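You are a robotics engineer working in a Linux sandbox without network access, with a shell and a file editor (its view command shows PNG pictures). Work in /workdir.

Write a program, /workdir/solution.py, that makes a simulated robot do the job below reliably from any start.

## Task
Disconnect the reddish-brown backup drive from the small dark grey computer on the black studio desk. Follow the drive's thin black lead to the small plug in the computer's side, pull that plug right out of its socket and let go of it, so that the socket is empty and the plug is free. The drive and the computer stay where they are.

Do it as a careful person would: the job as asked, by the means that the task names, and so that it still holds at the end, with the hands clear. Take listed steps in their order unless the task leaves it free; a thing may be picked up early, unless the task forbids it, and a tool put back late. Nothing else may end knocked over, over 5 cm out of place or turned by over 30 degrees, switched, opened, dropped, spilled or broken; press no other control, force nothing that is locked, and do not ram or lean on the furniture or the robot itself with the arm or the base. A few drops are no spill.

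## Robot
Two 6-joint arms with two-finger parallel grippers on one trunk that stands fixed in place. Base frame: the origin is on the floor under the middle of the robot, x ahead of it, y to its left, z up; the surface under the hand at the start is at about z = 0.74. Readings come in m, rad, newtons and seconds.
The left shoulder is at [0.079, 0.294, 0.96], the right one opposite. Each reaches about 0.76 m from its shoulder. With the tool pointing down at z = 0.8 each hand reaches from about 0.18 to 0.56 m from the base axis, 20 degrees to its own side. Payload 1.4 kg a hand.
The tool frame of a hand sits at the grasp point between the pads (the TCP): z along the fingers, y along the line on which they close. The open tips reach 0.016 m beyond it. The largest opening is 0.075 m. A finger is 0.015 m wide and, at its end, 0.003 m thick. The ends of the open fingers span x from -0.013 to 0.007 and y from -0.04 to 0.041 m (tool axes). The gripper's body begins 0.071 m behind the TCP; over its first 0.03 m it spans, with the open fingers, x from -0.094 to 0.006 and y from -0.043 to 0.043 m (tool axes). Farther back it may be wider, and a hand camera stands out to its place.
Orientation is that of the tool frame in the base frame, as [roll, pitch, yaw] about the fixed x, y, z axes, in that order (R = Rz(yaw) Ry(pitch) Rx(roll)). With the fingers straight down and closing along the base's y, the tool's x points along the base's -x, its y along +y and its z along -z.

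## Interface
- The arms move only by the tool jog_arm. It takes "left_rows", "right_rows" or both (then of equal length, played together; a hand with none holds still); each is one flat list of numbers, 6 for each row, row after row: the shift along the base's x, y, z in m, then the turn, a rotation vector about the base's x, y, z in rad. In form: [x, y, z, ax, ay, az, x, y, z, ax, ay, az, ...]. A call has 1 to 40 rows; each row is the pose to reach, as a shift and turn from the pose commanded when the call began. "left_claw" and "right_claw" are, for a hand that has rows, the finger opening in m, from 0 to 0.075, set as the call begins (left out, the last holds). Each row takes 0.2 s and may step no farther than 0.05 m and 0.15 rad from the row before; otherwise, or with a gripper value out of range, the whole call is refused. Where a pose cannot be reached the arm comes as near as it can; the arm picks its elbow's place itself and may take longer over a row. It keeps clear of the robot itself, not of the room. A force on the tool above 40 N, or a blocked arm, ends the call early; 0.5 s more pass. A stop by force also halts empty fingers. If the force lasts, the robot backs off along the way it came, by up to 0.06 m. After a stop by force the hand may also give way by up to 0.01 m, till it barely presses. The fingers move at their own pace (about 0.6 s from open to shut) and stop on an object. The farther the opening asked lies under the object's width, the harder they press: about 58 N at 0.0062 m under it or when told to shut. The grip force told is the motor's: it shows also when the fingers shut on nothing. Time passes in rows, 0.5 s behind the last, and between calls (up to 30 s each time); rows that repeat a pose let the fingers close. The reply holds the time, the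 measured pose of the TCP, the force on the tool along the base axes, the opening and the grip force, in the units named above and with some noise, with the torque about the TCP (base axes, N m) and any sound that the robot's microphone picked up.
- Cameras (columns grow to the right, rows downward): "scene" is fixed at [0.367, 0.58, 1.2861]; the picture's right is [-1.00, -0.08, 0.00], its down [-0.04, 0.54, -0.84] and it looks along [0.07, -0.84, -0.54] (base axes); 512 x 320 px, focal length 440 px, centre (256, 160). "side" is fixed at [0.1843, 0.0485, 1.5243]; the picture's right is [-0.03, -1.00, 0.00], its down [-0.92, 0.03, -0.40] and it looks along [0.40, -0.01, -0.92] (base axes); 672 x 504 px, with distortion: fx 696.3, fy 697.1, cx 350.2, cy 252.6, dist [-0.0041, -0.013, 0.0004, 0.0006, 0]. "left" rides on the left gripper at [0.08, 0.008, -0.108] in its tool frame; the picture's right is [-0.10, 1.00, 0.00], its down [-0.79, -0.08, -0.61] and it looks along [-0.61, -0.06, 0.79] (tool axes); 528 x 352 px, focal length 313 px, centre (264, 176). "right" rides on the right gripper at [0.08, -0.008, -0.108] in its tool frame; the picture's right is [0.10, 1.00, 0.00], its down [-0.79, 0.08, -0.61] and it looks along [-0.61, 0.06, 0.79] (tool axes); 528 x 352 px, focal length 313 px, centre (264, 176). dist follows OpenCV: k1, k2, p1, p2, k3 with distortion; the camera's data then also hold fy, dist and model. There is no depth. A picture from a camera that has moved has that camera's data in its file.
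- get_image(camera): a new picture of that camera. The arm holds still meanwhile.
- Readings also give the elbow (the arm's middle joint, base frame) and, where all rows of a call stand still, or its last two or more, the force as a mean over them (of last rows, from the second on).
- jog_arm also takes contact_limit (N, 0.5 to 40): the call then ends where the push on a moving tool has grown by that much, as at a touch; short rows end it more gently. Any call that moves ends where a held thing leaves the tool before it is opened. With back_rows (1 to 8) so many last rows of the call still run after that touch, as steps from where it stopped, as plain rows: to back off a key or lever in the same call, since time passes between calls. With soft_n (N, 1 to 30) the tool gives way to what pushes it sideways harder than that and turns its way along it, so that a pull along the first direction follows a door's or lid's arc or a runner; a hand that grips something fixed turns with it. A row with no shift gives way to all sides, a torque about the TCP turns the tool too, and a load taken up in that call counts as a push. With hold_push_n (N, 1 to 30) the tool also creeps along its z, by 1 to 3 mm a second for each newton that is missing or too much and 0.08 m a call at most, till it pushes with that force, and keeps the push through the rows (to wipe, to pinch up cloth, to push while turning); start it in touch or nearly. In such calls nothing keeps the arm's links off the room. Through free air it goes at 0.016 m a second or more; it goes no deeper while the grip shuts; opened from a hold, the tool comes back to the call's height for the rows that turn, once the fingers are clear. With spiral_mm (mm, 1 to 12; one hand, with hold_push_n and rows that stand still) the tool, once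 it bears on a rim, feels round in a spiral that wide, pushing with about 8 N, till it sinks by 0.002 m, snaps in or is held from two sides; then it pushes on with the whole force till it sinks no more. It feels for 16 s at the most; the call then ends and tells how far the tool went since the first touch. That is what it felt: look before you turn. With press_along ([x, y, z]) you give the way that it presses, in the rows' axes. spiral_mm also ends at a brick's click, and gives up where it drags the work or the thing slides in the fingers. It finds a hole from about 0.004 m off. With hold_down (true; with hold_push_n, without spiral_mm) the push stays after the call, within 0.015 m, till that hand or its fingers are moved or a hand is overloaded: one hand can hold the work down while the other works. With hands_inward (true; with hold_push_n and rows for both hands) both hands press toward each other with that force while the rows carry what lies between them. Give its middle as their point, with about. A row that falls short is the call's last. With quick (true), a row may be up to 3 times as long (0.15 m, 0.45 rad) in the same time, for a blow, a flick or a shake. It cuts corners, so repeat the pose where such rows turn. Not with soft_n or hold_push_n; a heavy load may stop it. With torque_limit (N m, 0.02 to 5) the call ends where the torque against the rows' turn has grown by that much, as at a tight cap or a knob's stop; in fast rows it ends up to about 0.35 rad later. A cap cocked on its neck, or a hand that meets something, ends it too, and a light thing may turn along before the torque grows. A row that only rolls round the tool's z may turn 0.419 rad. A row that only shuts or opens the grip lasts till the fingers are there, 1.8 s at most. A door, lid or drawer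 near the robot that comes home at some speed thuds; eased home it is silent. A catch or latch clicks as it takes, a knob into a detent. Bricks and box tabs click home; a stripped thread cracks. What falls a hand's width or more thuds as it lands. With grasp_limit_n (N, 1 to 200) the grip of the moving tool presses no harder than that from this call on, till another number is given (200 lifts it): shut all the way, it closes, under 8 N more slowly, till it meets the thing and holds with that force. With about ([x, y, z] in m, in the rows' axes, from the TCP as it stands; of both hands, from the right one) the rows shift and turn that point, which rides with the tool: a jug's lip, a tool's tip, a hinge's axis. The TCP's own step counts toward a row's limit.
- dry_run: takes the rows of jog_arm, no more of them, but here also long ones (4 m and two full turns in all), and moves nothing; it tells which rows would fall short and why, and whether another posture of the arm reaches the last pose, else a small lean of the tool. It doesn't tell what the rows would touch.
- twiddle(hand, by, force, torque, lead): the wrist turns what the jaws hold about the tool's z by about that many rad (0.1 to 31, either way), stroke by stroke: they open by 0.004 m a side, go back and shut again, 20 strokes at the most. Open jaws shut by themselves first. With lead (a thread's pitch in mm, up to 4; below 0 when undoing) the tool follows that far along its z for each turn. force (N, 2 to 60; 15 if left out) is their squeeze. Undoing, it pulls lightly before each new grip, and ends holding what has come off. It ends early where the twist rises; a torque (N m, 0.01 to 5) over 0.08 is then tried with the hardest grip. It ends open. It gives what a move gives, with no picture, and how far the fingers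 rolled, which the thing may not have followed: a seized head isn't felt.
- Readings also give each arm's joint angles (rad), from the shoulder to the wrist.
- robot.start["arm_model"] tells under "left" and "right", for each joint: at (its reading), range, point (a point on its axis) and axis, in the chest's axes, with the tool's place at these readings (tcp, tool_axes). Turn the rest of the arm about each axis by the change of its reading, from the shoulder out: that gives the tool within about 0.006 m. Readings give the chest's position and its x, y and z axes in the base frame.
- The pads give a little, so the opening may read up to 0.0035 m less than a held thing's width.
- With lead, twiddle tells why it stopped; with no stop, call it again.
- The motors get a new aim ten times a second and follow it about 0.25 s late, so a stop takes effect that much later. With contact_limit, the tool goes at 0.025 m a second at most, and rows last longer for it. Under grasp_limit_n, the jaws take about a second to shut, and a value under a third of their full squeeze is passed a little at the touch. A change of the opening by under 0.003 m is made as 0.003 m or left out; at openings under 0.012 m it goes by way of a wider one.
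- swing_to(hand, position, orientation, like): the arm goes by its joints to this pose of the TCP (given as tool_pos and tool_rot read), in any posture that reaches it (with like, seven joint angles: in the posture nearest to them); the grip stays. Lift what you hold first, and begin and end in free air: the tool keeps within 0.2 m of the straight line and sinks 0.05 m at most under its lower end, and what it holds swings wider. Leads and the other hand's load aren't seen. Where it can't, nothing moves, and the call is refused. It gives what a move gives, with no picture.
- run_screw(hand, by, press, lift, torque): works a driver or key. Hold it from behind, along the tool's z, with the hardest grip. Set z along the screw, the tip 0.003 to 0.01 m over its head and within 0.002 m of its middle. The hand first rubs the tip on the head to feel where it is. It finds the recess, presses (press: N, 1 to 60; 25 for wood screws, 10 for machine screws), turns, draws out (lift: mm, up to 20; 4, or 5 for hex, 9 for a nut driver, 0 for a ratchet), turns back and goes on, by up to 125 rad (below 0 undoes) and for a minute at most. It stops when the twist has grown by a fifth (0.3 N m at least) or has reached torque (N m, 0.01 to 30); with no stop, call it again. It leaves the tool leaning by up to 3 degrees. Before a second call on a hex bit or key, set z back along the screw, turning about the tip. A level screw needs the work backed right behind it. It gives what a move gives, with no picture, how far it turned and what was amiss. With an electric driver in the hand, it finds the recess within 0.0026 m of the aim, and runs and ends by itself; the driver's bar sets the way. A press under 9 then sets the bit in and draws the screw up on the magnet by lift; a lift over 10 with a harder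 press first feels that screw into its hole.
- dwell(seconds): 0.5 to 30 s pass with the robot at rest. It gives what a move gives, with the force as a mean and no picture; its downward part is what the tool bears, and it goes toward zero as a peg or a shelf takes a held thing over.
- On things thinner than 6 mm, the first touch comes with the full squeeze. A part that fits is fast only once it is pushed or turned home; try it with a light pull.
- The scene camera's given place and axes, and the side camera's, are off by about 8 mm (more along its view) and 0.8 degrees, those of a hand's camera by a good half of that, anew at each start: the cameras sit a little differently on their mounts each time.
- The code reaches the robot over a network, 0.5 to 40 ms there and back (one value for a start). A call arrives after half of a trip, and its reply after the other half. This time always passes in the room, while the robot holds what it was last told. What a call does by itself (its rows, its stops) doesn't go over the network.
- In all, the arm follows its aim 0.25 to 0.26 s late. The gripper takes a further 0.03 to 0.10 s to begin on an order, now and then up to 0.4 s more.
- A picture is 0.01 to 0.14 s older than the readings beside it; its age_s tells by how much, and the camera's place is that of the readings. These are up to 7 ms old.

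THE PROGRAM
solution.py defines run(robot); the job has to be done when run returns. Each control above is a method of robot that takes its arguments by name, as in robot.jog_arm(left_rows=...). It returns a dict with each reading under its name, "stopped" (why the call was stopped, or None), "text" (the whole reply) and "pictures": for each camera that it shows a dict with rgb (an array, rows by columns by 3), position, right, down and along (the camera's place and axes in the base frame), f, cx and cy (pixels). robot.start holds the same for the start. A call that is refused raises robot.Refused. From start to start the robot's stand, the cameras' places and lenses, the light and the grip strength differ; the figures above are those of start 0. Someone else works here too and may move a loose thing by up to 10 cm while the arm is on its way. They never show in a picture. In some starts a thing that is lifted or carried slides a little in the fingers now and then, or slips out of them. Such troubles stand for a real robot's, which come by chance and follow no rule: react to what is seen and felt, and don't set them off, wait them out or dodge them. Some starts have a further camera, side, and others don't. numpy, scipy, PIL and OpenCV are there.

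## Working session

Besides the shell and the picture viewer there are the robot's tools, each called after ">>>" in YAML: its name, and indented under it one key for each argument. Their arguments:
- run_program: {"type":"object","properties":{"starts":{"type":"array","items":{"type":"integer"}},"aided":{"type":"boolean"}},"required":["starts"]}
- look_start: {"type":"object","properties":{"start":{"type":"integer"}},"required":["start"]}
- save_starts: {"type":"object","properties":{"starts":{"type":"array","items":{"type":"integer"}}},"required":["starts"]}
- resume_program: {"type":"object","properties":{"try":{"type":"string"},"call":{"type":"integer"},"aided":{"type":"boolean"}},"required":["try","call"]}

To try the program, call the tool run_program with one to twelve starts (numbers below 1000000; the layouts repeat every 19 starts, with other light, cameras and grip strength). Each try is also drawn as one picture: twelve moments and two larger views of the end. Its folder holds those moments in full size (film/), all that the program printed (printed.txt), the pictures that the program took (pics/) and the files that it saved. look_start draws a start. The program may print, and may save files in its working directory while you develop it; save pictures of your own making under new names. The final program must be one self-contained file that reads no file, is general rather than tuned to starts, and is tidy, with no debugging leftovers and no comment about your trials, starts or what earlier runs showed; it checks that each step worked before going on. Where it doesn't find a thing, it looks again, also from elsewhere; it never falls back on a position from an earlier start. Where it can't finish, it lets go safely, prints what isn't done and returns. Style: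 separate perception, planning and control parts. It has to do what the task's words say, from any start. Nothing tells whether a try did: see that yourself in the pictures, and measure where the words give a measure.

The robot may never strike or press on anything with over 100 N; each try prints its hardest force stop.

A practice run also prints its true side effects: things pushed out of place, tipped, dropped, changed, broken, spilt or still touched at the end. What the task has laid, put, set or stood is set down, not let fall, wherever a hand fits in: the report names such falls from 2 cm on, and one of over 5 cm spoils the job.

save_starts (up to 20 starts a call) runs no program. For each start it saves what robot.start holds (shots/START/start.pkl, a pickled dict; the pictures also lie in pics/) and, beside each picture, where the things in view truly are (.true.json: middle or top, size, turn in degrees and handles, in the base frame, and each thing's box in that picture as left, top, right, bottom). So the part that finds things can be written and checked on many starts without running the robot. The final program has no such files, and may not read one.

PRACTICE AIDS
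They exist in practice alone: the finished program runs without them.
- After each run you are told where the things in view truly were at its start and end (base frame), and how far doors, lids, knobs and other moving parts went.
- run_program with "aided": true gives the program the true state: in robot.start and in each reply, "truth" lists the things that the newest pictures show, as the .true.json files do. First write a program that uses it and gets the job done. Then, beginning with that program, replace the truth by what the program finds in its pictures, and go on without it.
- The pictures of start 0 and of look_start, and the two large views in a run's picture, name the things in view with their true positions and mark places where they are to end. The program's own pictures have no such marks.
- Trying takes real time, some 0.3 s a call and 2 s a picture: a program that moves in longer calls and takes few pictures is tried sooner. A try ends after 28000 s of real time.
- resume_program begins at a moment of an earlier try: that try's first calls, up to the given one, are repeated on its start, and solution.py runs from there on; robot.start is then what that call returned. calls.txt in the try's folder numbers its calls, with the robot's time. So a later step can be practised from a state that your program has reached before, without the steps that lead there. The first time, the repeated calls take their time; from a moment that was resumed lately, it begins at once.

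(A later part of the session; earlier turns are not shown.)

View /workdir/dev/m.png

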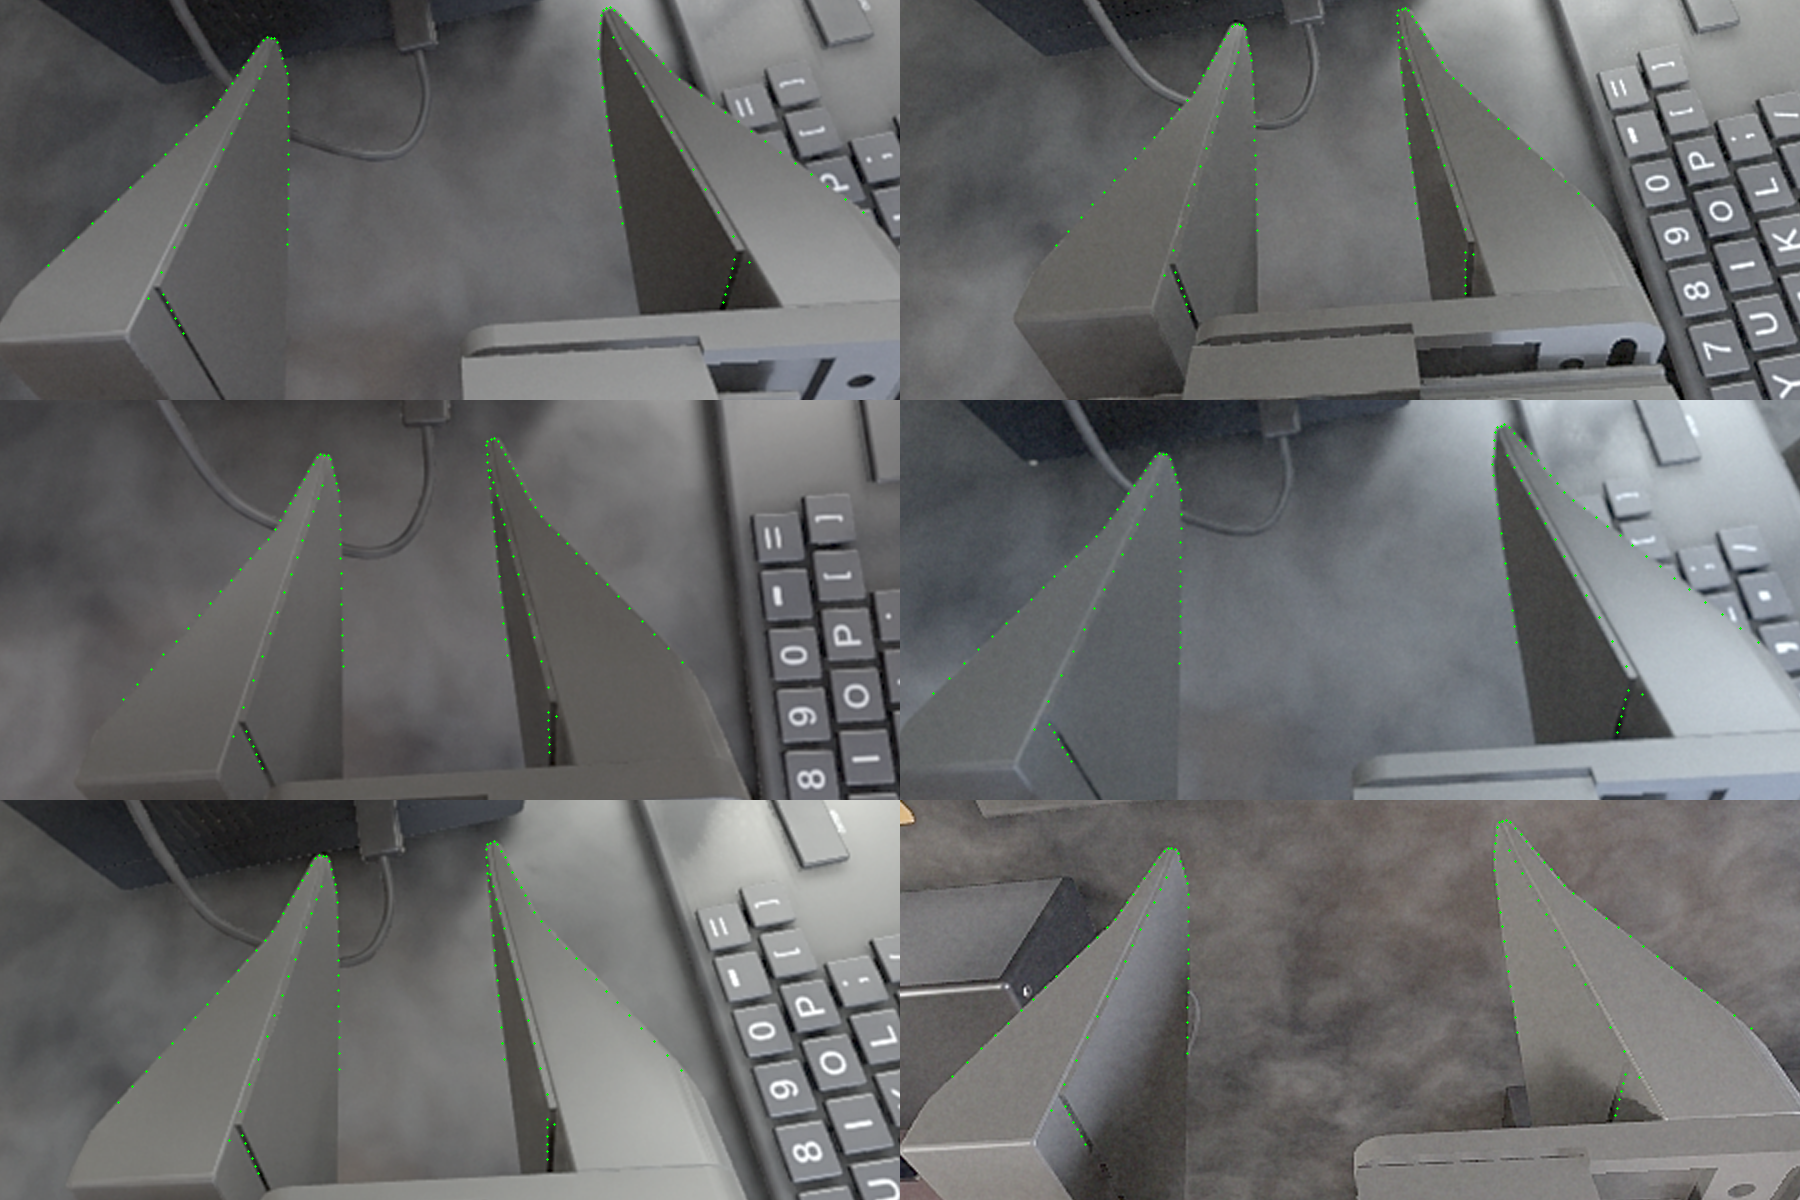

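```bash
cd /workdir; ls -la . src dev runs | head -100
```

```text
.:
total 40
drwxr-xr-x  8 agent agent 4096 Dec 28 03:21 .
drwxr-xr-x 22 root  root  4096 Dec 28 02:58 ..
drwxr-xr-x  2 agent agent 4096 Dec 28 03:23 dev
drwxr-xr-x  2 agent agent 4096 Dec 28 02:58 pics
drwxr-xr-x 17 agent agent 4096 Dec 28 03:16 runs
drwxr-xr-x 42 agent agent 4096 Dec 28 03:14 shots
-rw-r--r--  1 agent agent 3457 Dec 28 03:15 solution.py
drwxr-xr-x  2 agent agent 4096 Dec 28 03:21 src
drwxr-xr-x  3 agent agent 4096 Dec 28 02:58 start0

dev:
total 23268
drwxr-xr-x 2 agent agent    4096 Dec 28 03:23 .
drwxr-xr-x 8 agent agent    4096 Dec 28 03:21 ..
-rw-r--r-- 1 agent agent    2136 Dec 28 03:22 calib.py
-rw-r--r-- 1 agent agent    2664 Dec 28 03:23 calibf.py
-rw-r--r-- 1 agent agent    1185 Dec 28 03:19 col.py
-rw-r--r-- 1 agent agent    1470 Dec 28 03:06 ctl.py
-rw-r--r-- 1 agent agent     593 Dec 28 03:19 data.py
-rw-r--r-- 1 agent agent     642 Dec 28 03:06 exp1.py
-rw-r--r-- 1 agent agent    1451 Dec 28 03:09 exp2.py
-rw-r--r-- 1 agent agent    1987 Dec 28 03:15 exp3.py
-rw-r--r-- 1 agent agent    1707 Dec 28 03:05 kin.py
-rw-r--r-- 1 agent agent    1216 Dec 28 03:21 lib.py
-rw-r--r-- 1 agent agent 2419084 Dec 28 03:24 m.png
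-rw-r--r-- 1 agent agent     781 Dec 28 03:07 mont.py
-rw-r--r-- 1 agent agent    1259 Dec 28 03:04 ov.py
-rw-r--r-- 1 agent agent 2667730 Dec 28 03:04 ov_left0.png
-rw-r--r-- 1 agent agent 2597177 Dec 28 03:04 ov_left1.png
-rw-r--r-- 1 agent agent 2444962 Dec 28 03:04 ov_right0.png
-rw-r--r-- 1 agent agent 2518190 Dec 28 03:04 ov_right1.png
-rw-r--r-- 1 agent agent 2597132 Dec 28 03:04 ov_scene0.png
-rw-r--r-- 1 agent agent 2678134 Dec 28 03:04 ov_scene1.png
-rw-r--r-- 1 agent agent 2298358 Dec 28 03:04 ov_side0.png
-rw-r--r-- 1 agent agent 2293323 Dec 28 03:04 ov_side1.png
-rw-r--r-- 1 agent agent     506 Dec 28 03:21 t_coarse.py
-rw-r--r-- 1 agent agent     658 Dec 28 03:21 t_survey.py
-rw-r--r-- 1 agent agent    1573 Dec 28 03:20 tri.py
-rw-r--r-- 1 agent agent 1217078 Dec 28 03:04 z.png
-rw-r--r-- 1 agent agent     594 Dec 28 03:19 zoomf.py

runs:
total 68
drwxr-xr-x 17 agent agent 4096 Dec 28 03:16 .
drwxr-xr-x  8 agent agent 4096 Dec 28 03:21 ..
drwxr-xr-x  4 agent agent 4096 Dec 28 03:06 002_start0
drwxr-xr-x  4 agent agent 4096 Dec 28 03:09 003_start0
drwxr-xr-x  4 agent agent 4096 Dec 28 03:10 004_start0
drwxr-xr-x  4 agent agent 4096 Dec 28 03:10 004_start1
drwxr-xr-x  4 agent agent 4096 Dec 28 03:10 004_start2
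drwxr-xr-x  4 agent agent 4096 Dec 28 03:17 006_start10
drwxr-xr-x  4 agent agent 4096 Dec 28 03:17 006_start11
drwxr-xr-x  4 agent agent 4096 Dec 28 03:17 006_start12
drwxr-xr-x  4 agent agent 4096 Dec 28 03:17 006_start3
drwxr-xr-x  4 agent agent 4096 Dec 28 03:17 006_start4
drwxr-xr-x  4 agent agent 4096 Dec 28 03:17 006_start5
drwxr-xr-x  4 agent agent 4096 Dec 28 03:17 006_start6
drwxr-xr-x  4 agent agent 4096 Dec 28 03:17 006_start7
drwxr-xr-x  4 agent agent 4096 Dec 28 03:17 006_start8
drwxr-xr-x  4 agent agent 4096 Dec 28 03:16 006_start9

src:
total 24
drwxr-xr-x 2 agent agent  4096 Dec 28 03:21 .
drwxr-xr-x 8 agent agent  4096 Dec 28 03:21 ..
-rw-r--r-- 1 agent agent  2024 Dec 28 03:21 0_head.py
-rw-r--r-- 1 agent agent 10391 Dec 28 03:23 1_perc.py
```

```bash
cd /workdir; cat src/0_head.py; cat src/1_perc.py
```

```text
"""Pull the backup drive's plug out of the computer's side and leave it on the desk.

Perception  fits edge models of the drive, the computer, the plug and the fingers to pictures.
Planning    turns what was found into tool poses and joint paths for the left arm.
Control     moves the arm, checks every step and recovers where one did not work.

Lengths are in metres and angles in radians.
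"""
from dataclasses import dataclass

import cv2
import numpy as np
from scipy.optimize import least_squares
from scipy.spatial.transform import Rotation

DESK_Z = 0.74
COMPUTER_SIZE = np.array([0.200, 0.230, 0.115])
DRIVE_SIZE = np.array([0.060, 0.170, 0.115])
PLUG_SIZE = np.array([0.016, 0.030, 0.008])
BEZEL_DEPTH = 0.002
TONGUE_LENGTH = 0.012


class Trouble(Exception):
    """A step did not work."""


@dataclass
class Pose:
    """A rigid transform. Both parts may carry a leading batch axis."""
    rot: np.ndarray
    pos: np.ndarray

    def __matmul__(self, other):
        return Pose(self.rot @ other.rot, (self.rot @ other.pos[..., None])[..., 0] + self.pos)

    def __getitem__(self, index):
        return Pose(self.rot[index], self.pos[index])

    def inverse(self):
        return Pose(self.rot.T, -self.rot.T @ self.pos)

    def apply(self, points):
        return points @ np.swapaxes(self.rot, -1, -2) + self.pos[..., None, :]

    def shifted(self, shift):
        return Pose(self.rot, self.pos + shift)

    def step_to(self, other):
        """Shift and rotation vector, in the parent's axes, that lead to the other pose."""
        return np.r_[other.pos - self.pos, Rotation.from_matrix(other.rot @ self.rot.T).as_rotvec()]

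    def stepped(self, step):
        return Pose(turn(step[..., 3:]) @ self.rot, self.pos + step[..., :3])


def turn(rotation_vector):
    return Rotation.from_rotvec(rotation_vector).as_matrix()


def at(position):
    return Pose(np.eye(3), np.asarray(position, float))


def grid(*axes):
    return np.stack(np.meshgrid(*axes, indexing="ij"), -1).reshape(-1, len(axes))


# ======================================================================================
# Perception
#
# The computer's frame lies at the foot of the middle of its socket side: x runs along
# that side, y points out of it and z up. The socket's frame has the same axes.
# ======================================================================================

class Picture:
    """A camera picture, with maps of its edges, bright spots and reddish-brown parts."""

    def __init__(self, data):
        axes = np.array([data["right"], data["down"], data["along"]], float).T
        self.camera = Pose(Rotation.from_matrix(axes).as_matrix(), np.array(data["position"], float))
        self.focal = np.array([data["f"], data.get("fy", data["f"])])
        self.centre = np.array([data["cx"], data["cy"]]) - 0.5
        self.radial = np.array(data.get("dist", [0.0, 0.0]))[:2]
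        self.rgb = np.asarray(data["rgb"], np.float32)
        self.light = np.log(self.rgb.mean(axis=2) + 12)
        self.shown = np.ones(self.light.shape, np.float32)
        self.maps = {}

    def project(self, points):
        """Pixels of points given in the camera's frame."""
        flat = points[..., :2] / np.maximum(points[..., 2:], 0.01)
        if self.radial.any():
            r2 = np.minimum((flat ** 2).sum(axis=-1, keepdims=True), 1.0)
            flat = flat * (1 + self.radial[0] * r2 + self.radial[1] * r2 ** 2)
        return (flat * self.focal + self.centre).astype(np.float32)

    def hide(self, points):
        """Leave out the part of the picture that these points (camera frame) enclose."""
        outline = cv2.convexHull(np.round(self.project(points)).astype(np.int32))
        cv2.fillConvexPoly(self.shown, outline, 0)
        cv2.polylines(self.shown, [outline], True, 0, 7)
        self.maps.clear()

    def edges(self, blur):
        """Edge direction as a double-angle vector, its length saturating above the grain."""
        if "edges" not in self.maps:
            smooth = blurred(self.light, 0.9)
            gx, gy = (cv2.Sobel(smooth, cv2.CV_32F, *order) for order in ((1, 0), (0, 1)))
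            power = gx ** 2 + gy ** 2
            scale = self.shown / (power + 6 * np.median(power) + 1e-4)
            self.maps["edges"] = np.dstack([(gx ** 2 - gy ** 2) * scale, 2 * gx * gy * scale])
        if ("edges", blur) not in self.maps:
            self.maps["edges", blur] = blurred(self.maps["edges"], blur)
        return self.maps["edges", blur]

    def spots(self, radius, blur):
        """How much each pixel looks like the middle of a bright spot of that radius."""
        key = ("spots", radius, blur)
        if key not in self.maps:
            smooth = blurred(self.light, radius)
            xx, yy, xy = (cv2.Sobel(smooth, cv2.CV_32F, *order) / 4 for order in ((2, 0), (0, 2), (1, 1)))
            peak = np.maximum(-(xx + yy) / 2 - np.hypot((xx - yy) / 2, xy), 0) * radius ** 2
            reach = 2 * int(blur) - 1
            peak = self.shown * peak / (peak + 0.08)
            self.maps[key] = blurred(cv2.dilate(peak, np.ones((max(reach, 1),) * 2)), blur)
        return self.maps[key]

    def reddish(self):
        """0 to 1: red over green without the yellow of wood or carpet, the colour cast removed."""
        colour = np.log(blurred(self.rgb, 1.5) + 6)
        dark = self.light < np.percentile(self.light, 60)
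        red, blue = (colour[..., k] - colour[..., 1] for k in (0, 2))
        red, blue = red - np.median(red[dark]), blue - np.median(blue[dark])
        return np.clip((np.minimum(red, red + 1.5 * blue) - 0.04) / 0.07, 0, 1).astype(np.float32)


def blurred(image, sigma):
    return cv2.GaussianBlur(image, (0, 0), sigma)


def sample(image, pixels):
    return cv2.remap(image, pixels, None, cv2.INTER_LINEAR, borderMode=cv2.BORDER_CONSTANT)


class Shape:
    """An edge model: weighted points on straight edges, and bright screw heads."""
    SCREW_RADIUS = 0.0022

    def __init__(self, edges, screws=(), screw_weight=0.0):
        """Each edge is (start, end, number of points, weight)."""
        self.edges, self.screw_weight = list(edges), screw_weight
        self.screws = np.array(screws, float).reshape(-1, 3)
        points, ways, weights = [], [], []
        for start, end, count, weight in self.edges:
            span = np.subtract(end, start)
            points.append(start + span * (np.arange(count)[:, None] + 0.5) / count)
            ways.append(np.tile(span / np.linalg.norm(span), (count, 1)))
            weights.append(np.full(count, weight / count))
        self.points, self.ways, self.weights = (np.concatenate(v) for v in (points, ways, weights))

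    def joined(self, other, offset):
        moved = [(start + offset, end + offset, count, weight) for start, end, count, weight in other.edges]
        return Shape(self.edges + moved, self.screws, self.screw_weight)

    def score(self, picture, poses, blur):
        """How well the shape fits the picture at each of these poses (camera frame), at most 1."""
        parts = [self._score(picture, poses[k:k + 4000], blur) for k in range(0, len(poses.pos), 4000)]
        return np.concatenate(parts) / (self.weights.sum() + self.screw_weight * len(self.screws))

    def _score(self, picture, poses, blur):
        pixels = picture.project(poses.apply(self.points))
        dx, dy = np.moveaxis(picture.project(poses.apply(self.points + 0.002 * self.ways)) - pixels, -1, 0)
        seen = sample(picture.edges(blur), pixels)
        match = (seen[..., 0] * (dy ** 2 - dx ** 2) - seen[..., 1] * 2 * dx * dy) / (dx ** 2 + dy ** 2 + 1e-3)
        total = match @ self.weights
        for screw in np.moveaxis(poses.apply(self.screws), 1, 0):
            radius = np.clip(picture.focal[0] * self.SCREW_RADIUS / np.median(screw[:, 2]), 1.5, 8)
            spots = picture.spots(round(2 * radius) / 2, blur)
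            total += self.screw_weight * sample(spots, picture.project(screw)[:, None])[:, 0]
        return total


def computer_shape():
    """The socket side's outline (the case stands on feet), its two screws and the top's side edges."""
    half, foot, top = COMPUTER_SIZE[0] / 2 - 0.0005, 0.0053, COMPUTER_SIZE[2] - 0.001
    edges = [((-half, -0.001, top), (half, -0.001, top), 30, 3.0),
             ((-half, -0.001, foot), (half, -0.001, foot), 24, 1.5)]
    for x in (-half, half):
        edges += [((x, -0.001, foot + 0.003), (x, -0.001, top - 0.004), 14, 1.5),
                  ((x, -0.005, top), (x, -COMPUTER_SIZE[1] / 2, top), 14, 1.0)]
    return Shape(edges, [(x, 0.001, 0.1064) for x in (-0.085, 0.085)], screw_weight=2.0)


def plug_shape():
    """The seated plug's top face and the top of the socket's bezel, in the socket's frame."""
    half, rear, top = PLUG_SIZE * (0.45, 1, 0.5) + (0, BEZEL_DEPTH + 0.0008, 0)
    edges = [((x, 0.004, top), (x, rear, top), 10, 1.5) for x in (-half, half)]
    edges += [((-half, rear, top), (half, rear, top), 6, 1.0),
              ((-half, 0.0, top + 0.001), (half, 0.0, top + 0.001), 8, 1.0)]
    return Shape(edges)


def fit(picture, shape, guess, pivot, spread, seeds=6000):
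    """The pose (camera frame) near the guess at which the shape fits best, and its score.

    The shape is shifted, and turned about the pivot, by about spread (six standard
    deviations in the camera's axes). The best random poses then climb on ever sharper maps.
    """
    rng = np.random.default_rng(0)
    about = guess @ at(pivot)
    size = np.sqrt(((shape.points - pivot) ** 2).sum(axis=1).mean())
    pixel = about.pos[2] / picture.focal[0]
    stride = pixel * np.array([1, 1, about.pos[2] / size, 2 / size, 2 / size, 1 / size])

    def poses(steps):
        return about.stepped(steps) @ at(-pivot)

    def merit(steps, blur):
        return shape.score(picture, poses(steps), blur) - 0.004 * ((steps / spread) ** 2).sum(axis=1)

    steps = rng.normal(size=(seeds, 6)) * spread
    for blur, keep, rounds in ((4.0, 40, 5), (2.0, 10, 6), (1.0, 3, 10)):
        steps = steps[np.argsort(-merit(steps, blur))[:keep]]
        for k in range(rounds):
            reach = np.minimum(stride * blur * 0.78 ** k, spread / 2)
            tries = steps[:, None] + rng.normal(size=(keep, 1000 // keep, 6)) * reach
            tries[:, 0] = steps
            steps = tries[np.arange(keep), merit(tries.reshape(-1, 6), blur).reshape(keep, -1).argmax(axis=1)]
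    best = poses(steps[[merit(steps, 1.0).argmax()]])
    return best[0], float(shape.score(picture, best, 1.0)[0])


def level_poses(places, height):
    """Upright poses at that height for rows of (x, y, yaw)."""
    return Pose(turn(places[:, 2:] * (0, 0, 1)), np.c_[places[:, :2], np.full(len(places), height)])


def find_drive(pictures):
    """Where (x, y) a reddish-brown box of the drive's size stands at the computer's height."""
    places = grid(np.arange(0.25, 0.85, 0.015), np.arange(-0.55, 0.35, 0.015), np.radians([-30, -15, 0, 15, 30]))
    poses = level_poses(places, DESK_Z + COMPUTER_SIZE[2] + DRIVE_SIZE[2] / 2)
    body = grid([-0.35, 0.35], [-0.42, -0.14, 0.14, 0.42], [-0.4, 0, 0.4]) * DRIVE_SIZE
    total = np.zeros(len(places))
    for picture in pictures:
        pixels = picture.project((picture.camera.inverse() @ poses).apply(body))
        total += sample(picture.reddish(), pixels).mean(axis=1)
    best = total.argmax()
    return places[best, :2], total[best]


def find_computer(picture, drive):
    """The pose (base frame) of the computer that carries the drive, and its score."""
    shape = computer_shape()
    offsets = grid(np.arange(-0.10, 0.101, 0.007), np.arange(0.05, 0.201, 0.007), np.radians(np.arange(-40, 41, 4)))
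    poses = level_poses(offsets + np.r_[drive, 0], DESK_Z)
    seen = picture.camera.inverse() @ poses
    guess = seen[shape.score(picture, seen, 2.0).argmax()]
    pose, score = fit(picture, shape, guess, SIDE_MIDDLE, np.array([0.006, 0.006, 0.012, 0.02, 0.02, 0.02]), 1000)
    return picture.camera @ pose, score


def find_socket(picture, computer):
    """The place of the plugged-in socket on the computer (pose in the camera's frame), and its score."""
    places = grid(np.arange(-0.085, 0.085, 0.001), [0.0], np.arange(0.012, 0.100, 0.001))
    scores = plug_shape().score(picture, computer @ Pose(np.tile(np.eye(3), (len(places), 1, 1)), places), 1.0)
    return places[scores.argmax()], float(scores.max())


SIDE_MIDDLE = COMPUTER_SIZE * (0, 0, 0.7)
```

```bash
cd /workdir; cat dev/ctl.py dev/exp3.py dev/lib.py dev/data.py dev/kin.py
```

```text
import numpy as np, pickle
from scipy.spatial.transform import Rotation as Rot
def pose(r,h='left'):
    return np.array(r[h+'_tool_pos']), Rot.from_euler('xyz',r[h+'_tool_rot']).as_matrix()
def tilt(th,yaw=0,lean=0):
    t=np.radians(th); z=np.array([0,-np.sin(t),-np.cos(t)]); x=np.array([0,-np.cos(t),np.sin(t)])
    return Rot.from_euler('z',yaw,degrees=True).as_matrix()@Rot.from_euler('y',lean,degrees=True).as_matrix()@np.c_[x,np.cross(z,x),z]
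class C:
    def __init__(s,robot): s.robot=robot; s.r=robot.start; s.log=[]
    def show(s,tag=''):
        r=s.r
        print(tag,r['time_s'],r['left_tool_pos'],np.round(np.degrees(r['left_tool_rot']),1),'F',r['left_wrist_force'],'T',r['left_wrist_torque'],'op',r['left_opening'],r['left_gripper_force'],r['left_joint angles'],r['stopped'])
    def shift(s,d,w=(0,0,0),h='left',step=0.03,hold=1,**kw):
        d=np.array(d,float);w=np.array(w,float)
        n=max(1,int(np.ceil(max(np.linalg.norm(d)/step,np.linalg.norm(w)/0.12))))
        rows=[np.r_[d,w]*(i+1)/n for i in range(n)]; rows+=[rows[-1]]*hold
        s.r=s.robot.jog_arm(**{h+'_rows':[float(x) for x in np.concatenate(rows)]},**kw)
        return s.r
    def go(s,p,R,h='left',**kw):
        a,b=pose(s.r,h)
        return s.shift(np.array(p)-a,Rot.from_matrix(R@b.T).as_rotvec(),h,**kw)
    def pic(s,cam):
        r=s.robot.get_image(camera=cam); s.log.append((cam,r,s.r)); return r
    def save(s,name='log.pkl'): pickle.dump(s.log,open(name,'wb'))
def run(robot):
    import io,contextlib
    buf=io.StringIO()
    with contextlib.redirect_stdout(buf): res=run2(robot)
    open('out.txt','w').write(buf.getvalue()); print(res)
def run2(robot):
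    np.set_printoptions(suppress=True,precision=4,linewidth=200)
    c=C(robot)
    def tr(r): print('   truth',[(t['name'],t['centre'],t.get('yaw'),t.get('tilt'),t.get('corners')) for t in r['truth'] if 'key' not in t['name'] and 'bar' not in t['name']])
    def plug(r): return np.array([t for t in r['truth'] if 'plug' in t['name']][0]['centre'])
    P=plug(robot.start); print(P)
    rng=np.random.default_rng(int(robot.start['left_tool_pos'][0]*1e4))
    e=rng.normal(0,0.008,3)
    c.go(P+e+(0.0,0.085,0.10),tilt(60,-6)); c.show('survey'); c.go(P+e+(0.0,0.085,0.10),tilt(60,-6)); c.show('survey')
    r=c.pic('left'); tr(r); P2=plug(r)
    c.shift((0,0,0),left_claw=0.036,hold=3); c.pic('left')
    if np.linalg.norm(P2-P)>0.003: print('MOVED',P,P2)
    P=P2
    for d,th,yaw in [((0,0.045,0.07),45,0),((0,0.02,0.03),40,0),((0,0.006,0.005),40,0)]:
        for k in range(2):
            c.go(P+d,tilt(th,yaw),step=0.02); c.show(str(d))
        r=c.pic('left')
    c.shift((0,0,0),left_claw=0.0,hold=4); c.show('shut'); tr(c.pic('left'))
    y0=pose(c.r)[0][1]; F=0
    for i in range(20):
        c.shift((0,0.006,0),step=0.003); c.show('pull %d'%(6*i+6))
        F=max(F,-c.r['left_wrist_force'][1])
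        if pose(c.r)[0][1]-y0>0.022 or c.r['stopped']: break
    out=(6*i+6,F,pose(c.r)[0][1]-y0,c.r['left_opening'])
    r=c.pic('left'); tr(r)
    for k in range(3):
        c.go(P+(0.02,0.045,-0.023),tilt(35),step=0.008); c.show('down')
    r=c.pic('left'); tr(r); z=plug(r)
    c.shift((0,0,0),left_claw=0.035,hold=4); c.show('open'); tr(c.pic('left'))
    c.shift((0,0.02,0.05)); c.show('up')
    c.go(P+(0.0,0.085,0.10),tilt(60,-6),left_claw=0.075); c.show('survey'); tr(c.pic('left'))
    c.save()
    return out,z,'MOVED' if np.linalg.norm(P2-plug(robot.start))>0.003 else ''
import sys,glob
sys.path.insert(0,'/workdir/dev')
from data import *
for _f in sorted(glob.glob('/workdir/src/[0-9]_*.py')): exec(compile(open(_f).read(),_f,'exec'))
np.set_printoptions(suppress=True,precision=1,linewidth=200)
def canvas(pic,k=1,g=0.6):
    a=(255*(pic.rgb[...,::-1]/255.)**g).astype(np.uint8); return cv2.resize(a,None,fx=k,fy=k,interpolation=cv2.INTER_CUBIC)
def draw(im,pic,shape,pose,k=1,col=(0,255,0)):
    for u in pic.project(pose.apply(shape.points)): cv2.circle(im,tuple(np.round((u+.5)*k-.5).astype(int).tolist()),1 if k>1 else 0,col,-1)
    for u in pic.project(pose.apply(shape.screws)): cv2.circle(im,tuple(np.round((u+.5)*k-.5).astype(int).tolist()),2,(0,0,255),1)
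def tile(ims,cols,out='/workdir/dev/m.png'):
    h=max(i.shape[0] for i in ims);w=max(i.shape[1] for i in ims)
    ims=[cv2.copyMakeBorder(i,0,h-i.shape[0],0,w-i.shape[1],0) for i in ims]
    while len(ims)%cols: ims.append(ims[0]*0)
    cv2.imwrite(out,np.vstack([np.hstack(ims[i:i+cols]) for i in range(0,len(ims),cols)]))
def toolpose(r): return Pose(Rotation.from_euler('xyz',r['left_tool_rot']).as_matrix(),np.array(r['left_tool_pos']))
SOCK=np.array([-0.035,0,0.05])
def truecomp(P): return at(P-SOCK-(0,0.017,0))
import pickle,json,glob,numpy as np,re
def shot(i):
    s=pickle.load(open(f'/workdir/shots/{i}/start.pkl','rb'))
    for c in ['scene','side','left','right']:
        try: t=json.load(open(f'/workdir/shots/{i}/pics/000_{c}.true.json'))['things']
        except FileNotFoundError: continue
        pl=[x for x in t if 'plug' in x['name']]
        if pl: return s,np.array(pl[0]['centre'])
def shots(): return sorted(int(d.split('/')[-1]) for d in glob.glob('/workdir/shots/*'))
def plug_of_run(d):
    return np.array([float(x) for x in re.findall(r'-?[\d.]+',open(d+'/out.txt').readline())])
import numpy as np, pickle
from scipy.spatial.transform import Rotation as Rot
from scipy.optimize import least_squares
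class Arm:
    def __init__(s,start,hand):
        m=start['arm_model'][hand]; s.m=m
        s.at=np.array(m['at']); s.pt=np.array(m['point'])+start['chest position']; s.ax=np.array(m['axis']); s.rng=np.array(m['range'])
        s.tcp=np.array(m['tcp'])+start['chest position']; s.R=np.array(m['tool_axes']).T
        s.idx=[0,1,3,4,5,6]
    def fk(s,q,pts=False):
        R=np.eye(3);t=np.zeros(3);P=[]
        for i in range(7):
            P.append(R@s.pt[i]+t)
            if i==2: continue
            r=Rot.from_rotvec(s.ax[i]/np.linalg.norm(s.ax[i])*(q[i]-s.at[i])).as_matrix()
            t=t+R@(s.pt[i]-r@s.pt[i]); R=R@r
        return (R@s.tcp+t,R@s.R,P) if pts else (R@s.tcp+t,R@s.R)
    def ik(s,p,R,q0=None):
        q=(s.at if q0 is None else q0).copy()
        def f(x):
            q[s.idx]=x; a,b=s.fk(q); return np.r_[a-p,0.2*Rot.from_matrix(b@R.T).as_rotvec()]
        r=least_squares(f,q[s.idx],bounds=(s.rng[s.idx,0],s.rng[s.idx,1]))
        q[s.idx]=r.x
        return q,np.linalg.norm(r.fun)
if __name__=='__main__':
    s=pickle.load(open('shots/0/start.pkl','rb'))
    A=Arm(s,'left')
    for P in [(0.535,0.032,0.79),(0.535,-0.018,0.79),(0.485,-0.018,0.79),(0.585,-0.068,0.79),(0.435,0.08,0.79)]:
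        print(P)
        for opt in 'CB':
            for th in [0,20,30,40,50,60,75]:
                t=np.radians(th); z=np.array([0,-np.sin(t),-np.cos(t)]); x=np.array([0,-np.cos(t),np.sin(t)])*(1 if opt=='C' else -1)
                R=np.c_[x,np.cross(z,x),z]
                q,e=A.ik(np.array(P),R)
                print('  ',opt,th,np.round(q,2),round(e,4))
```

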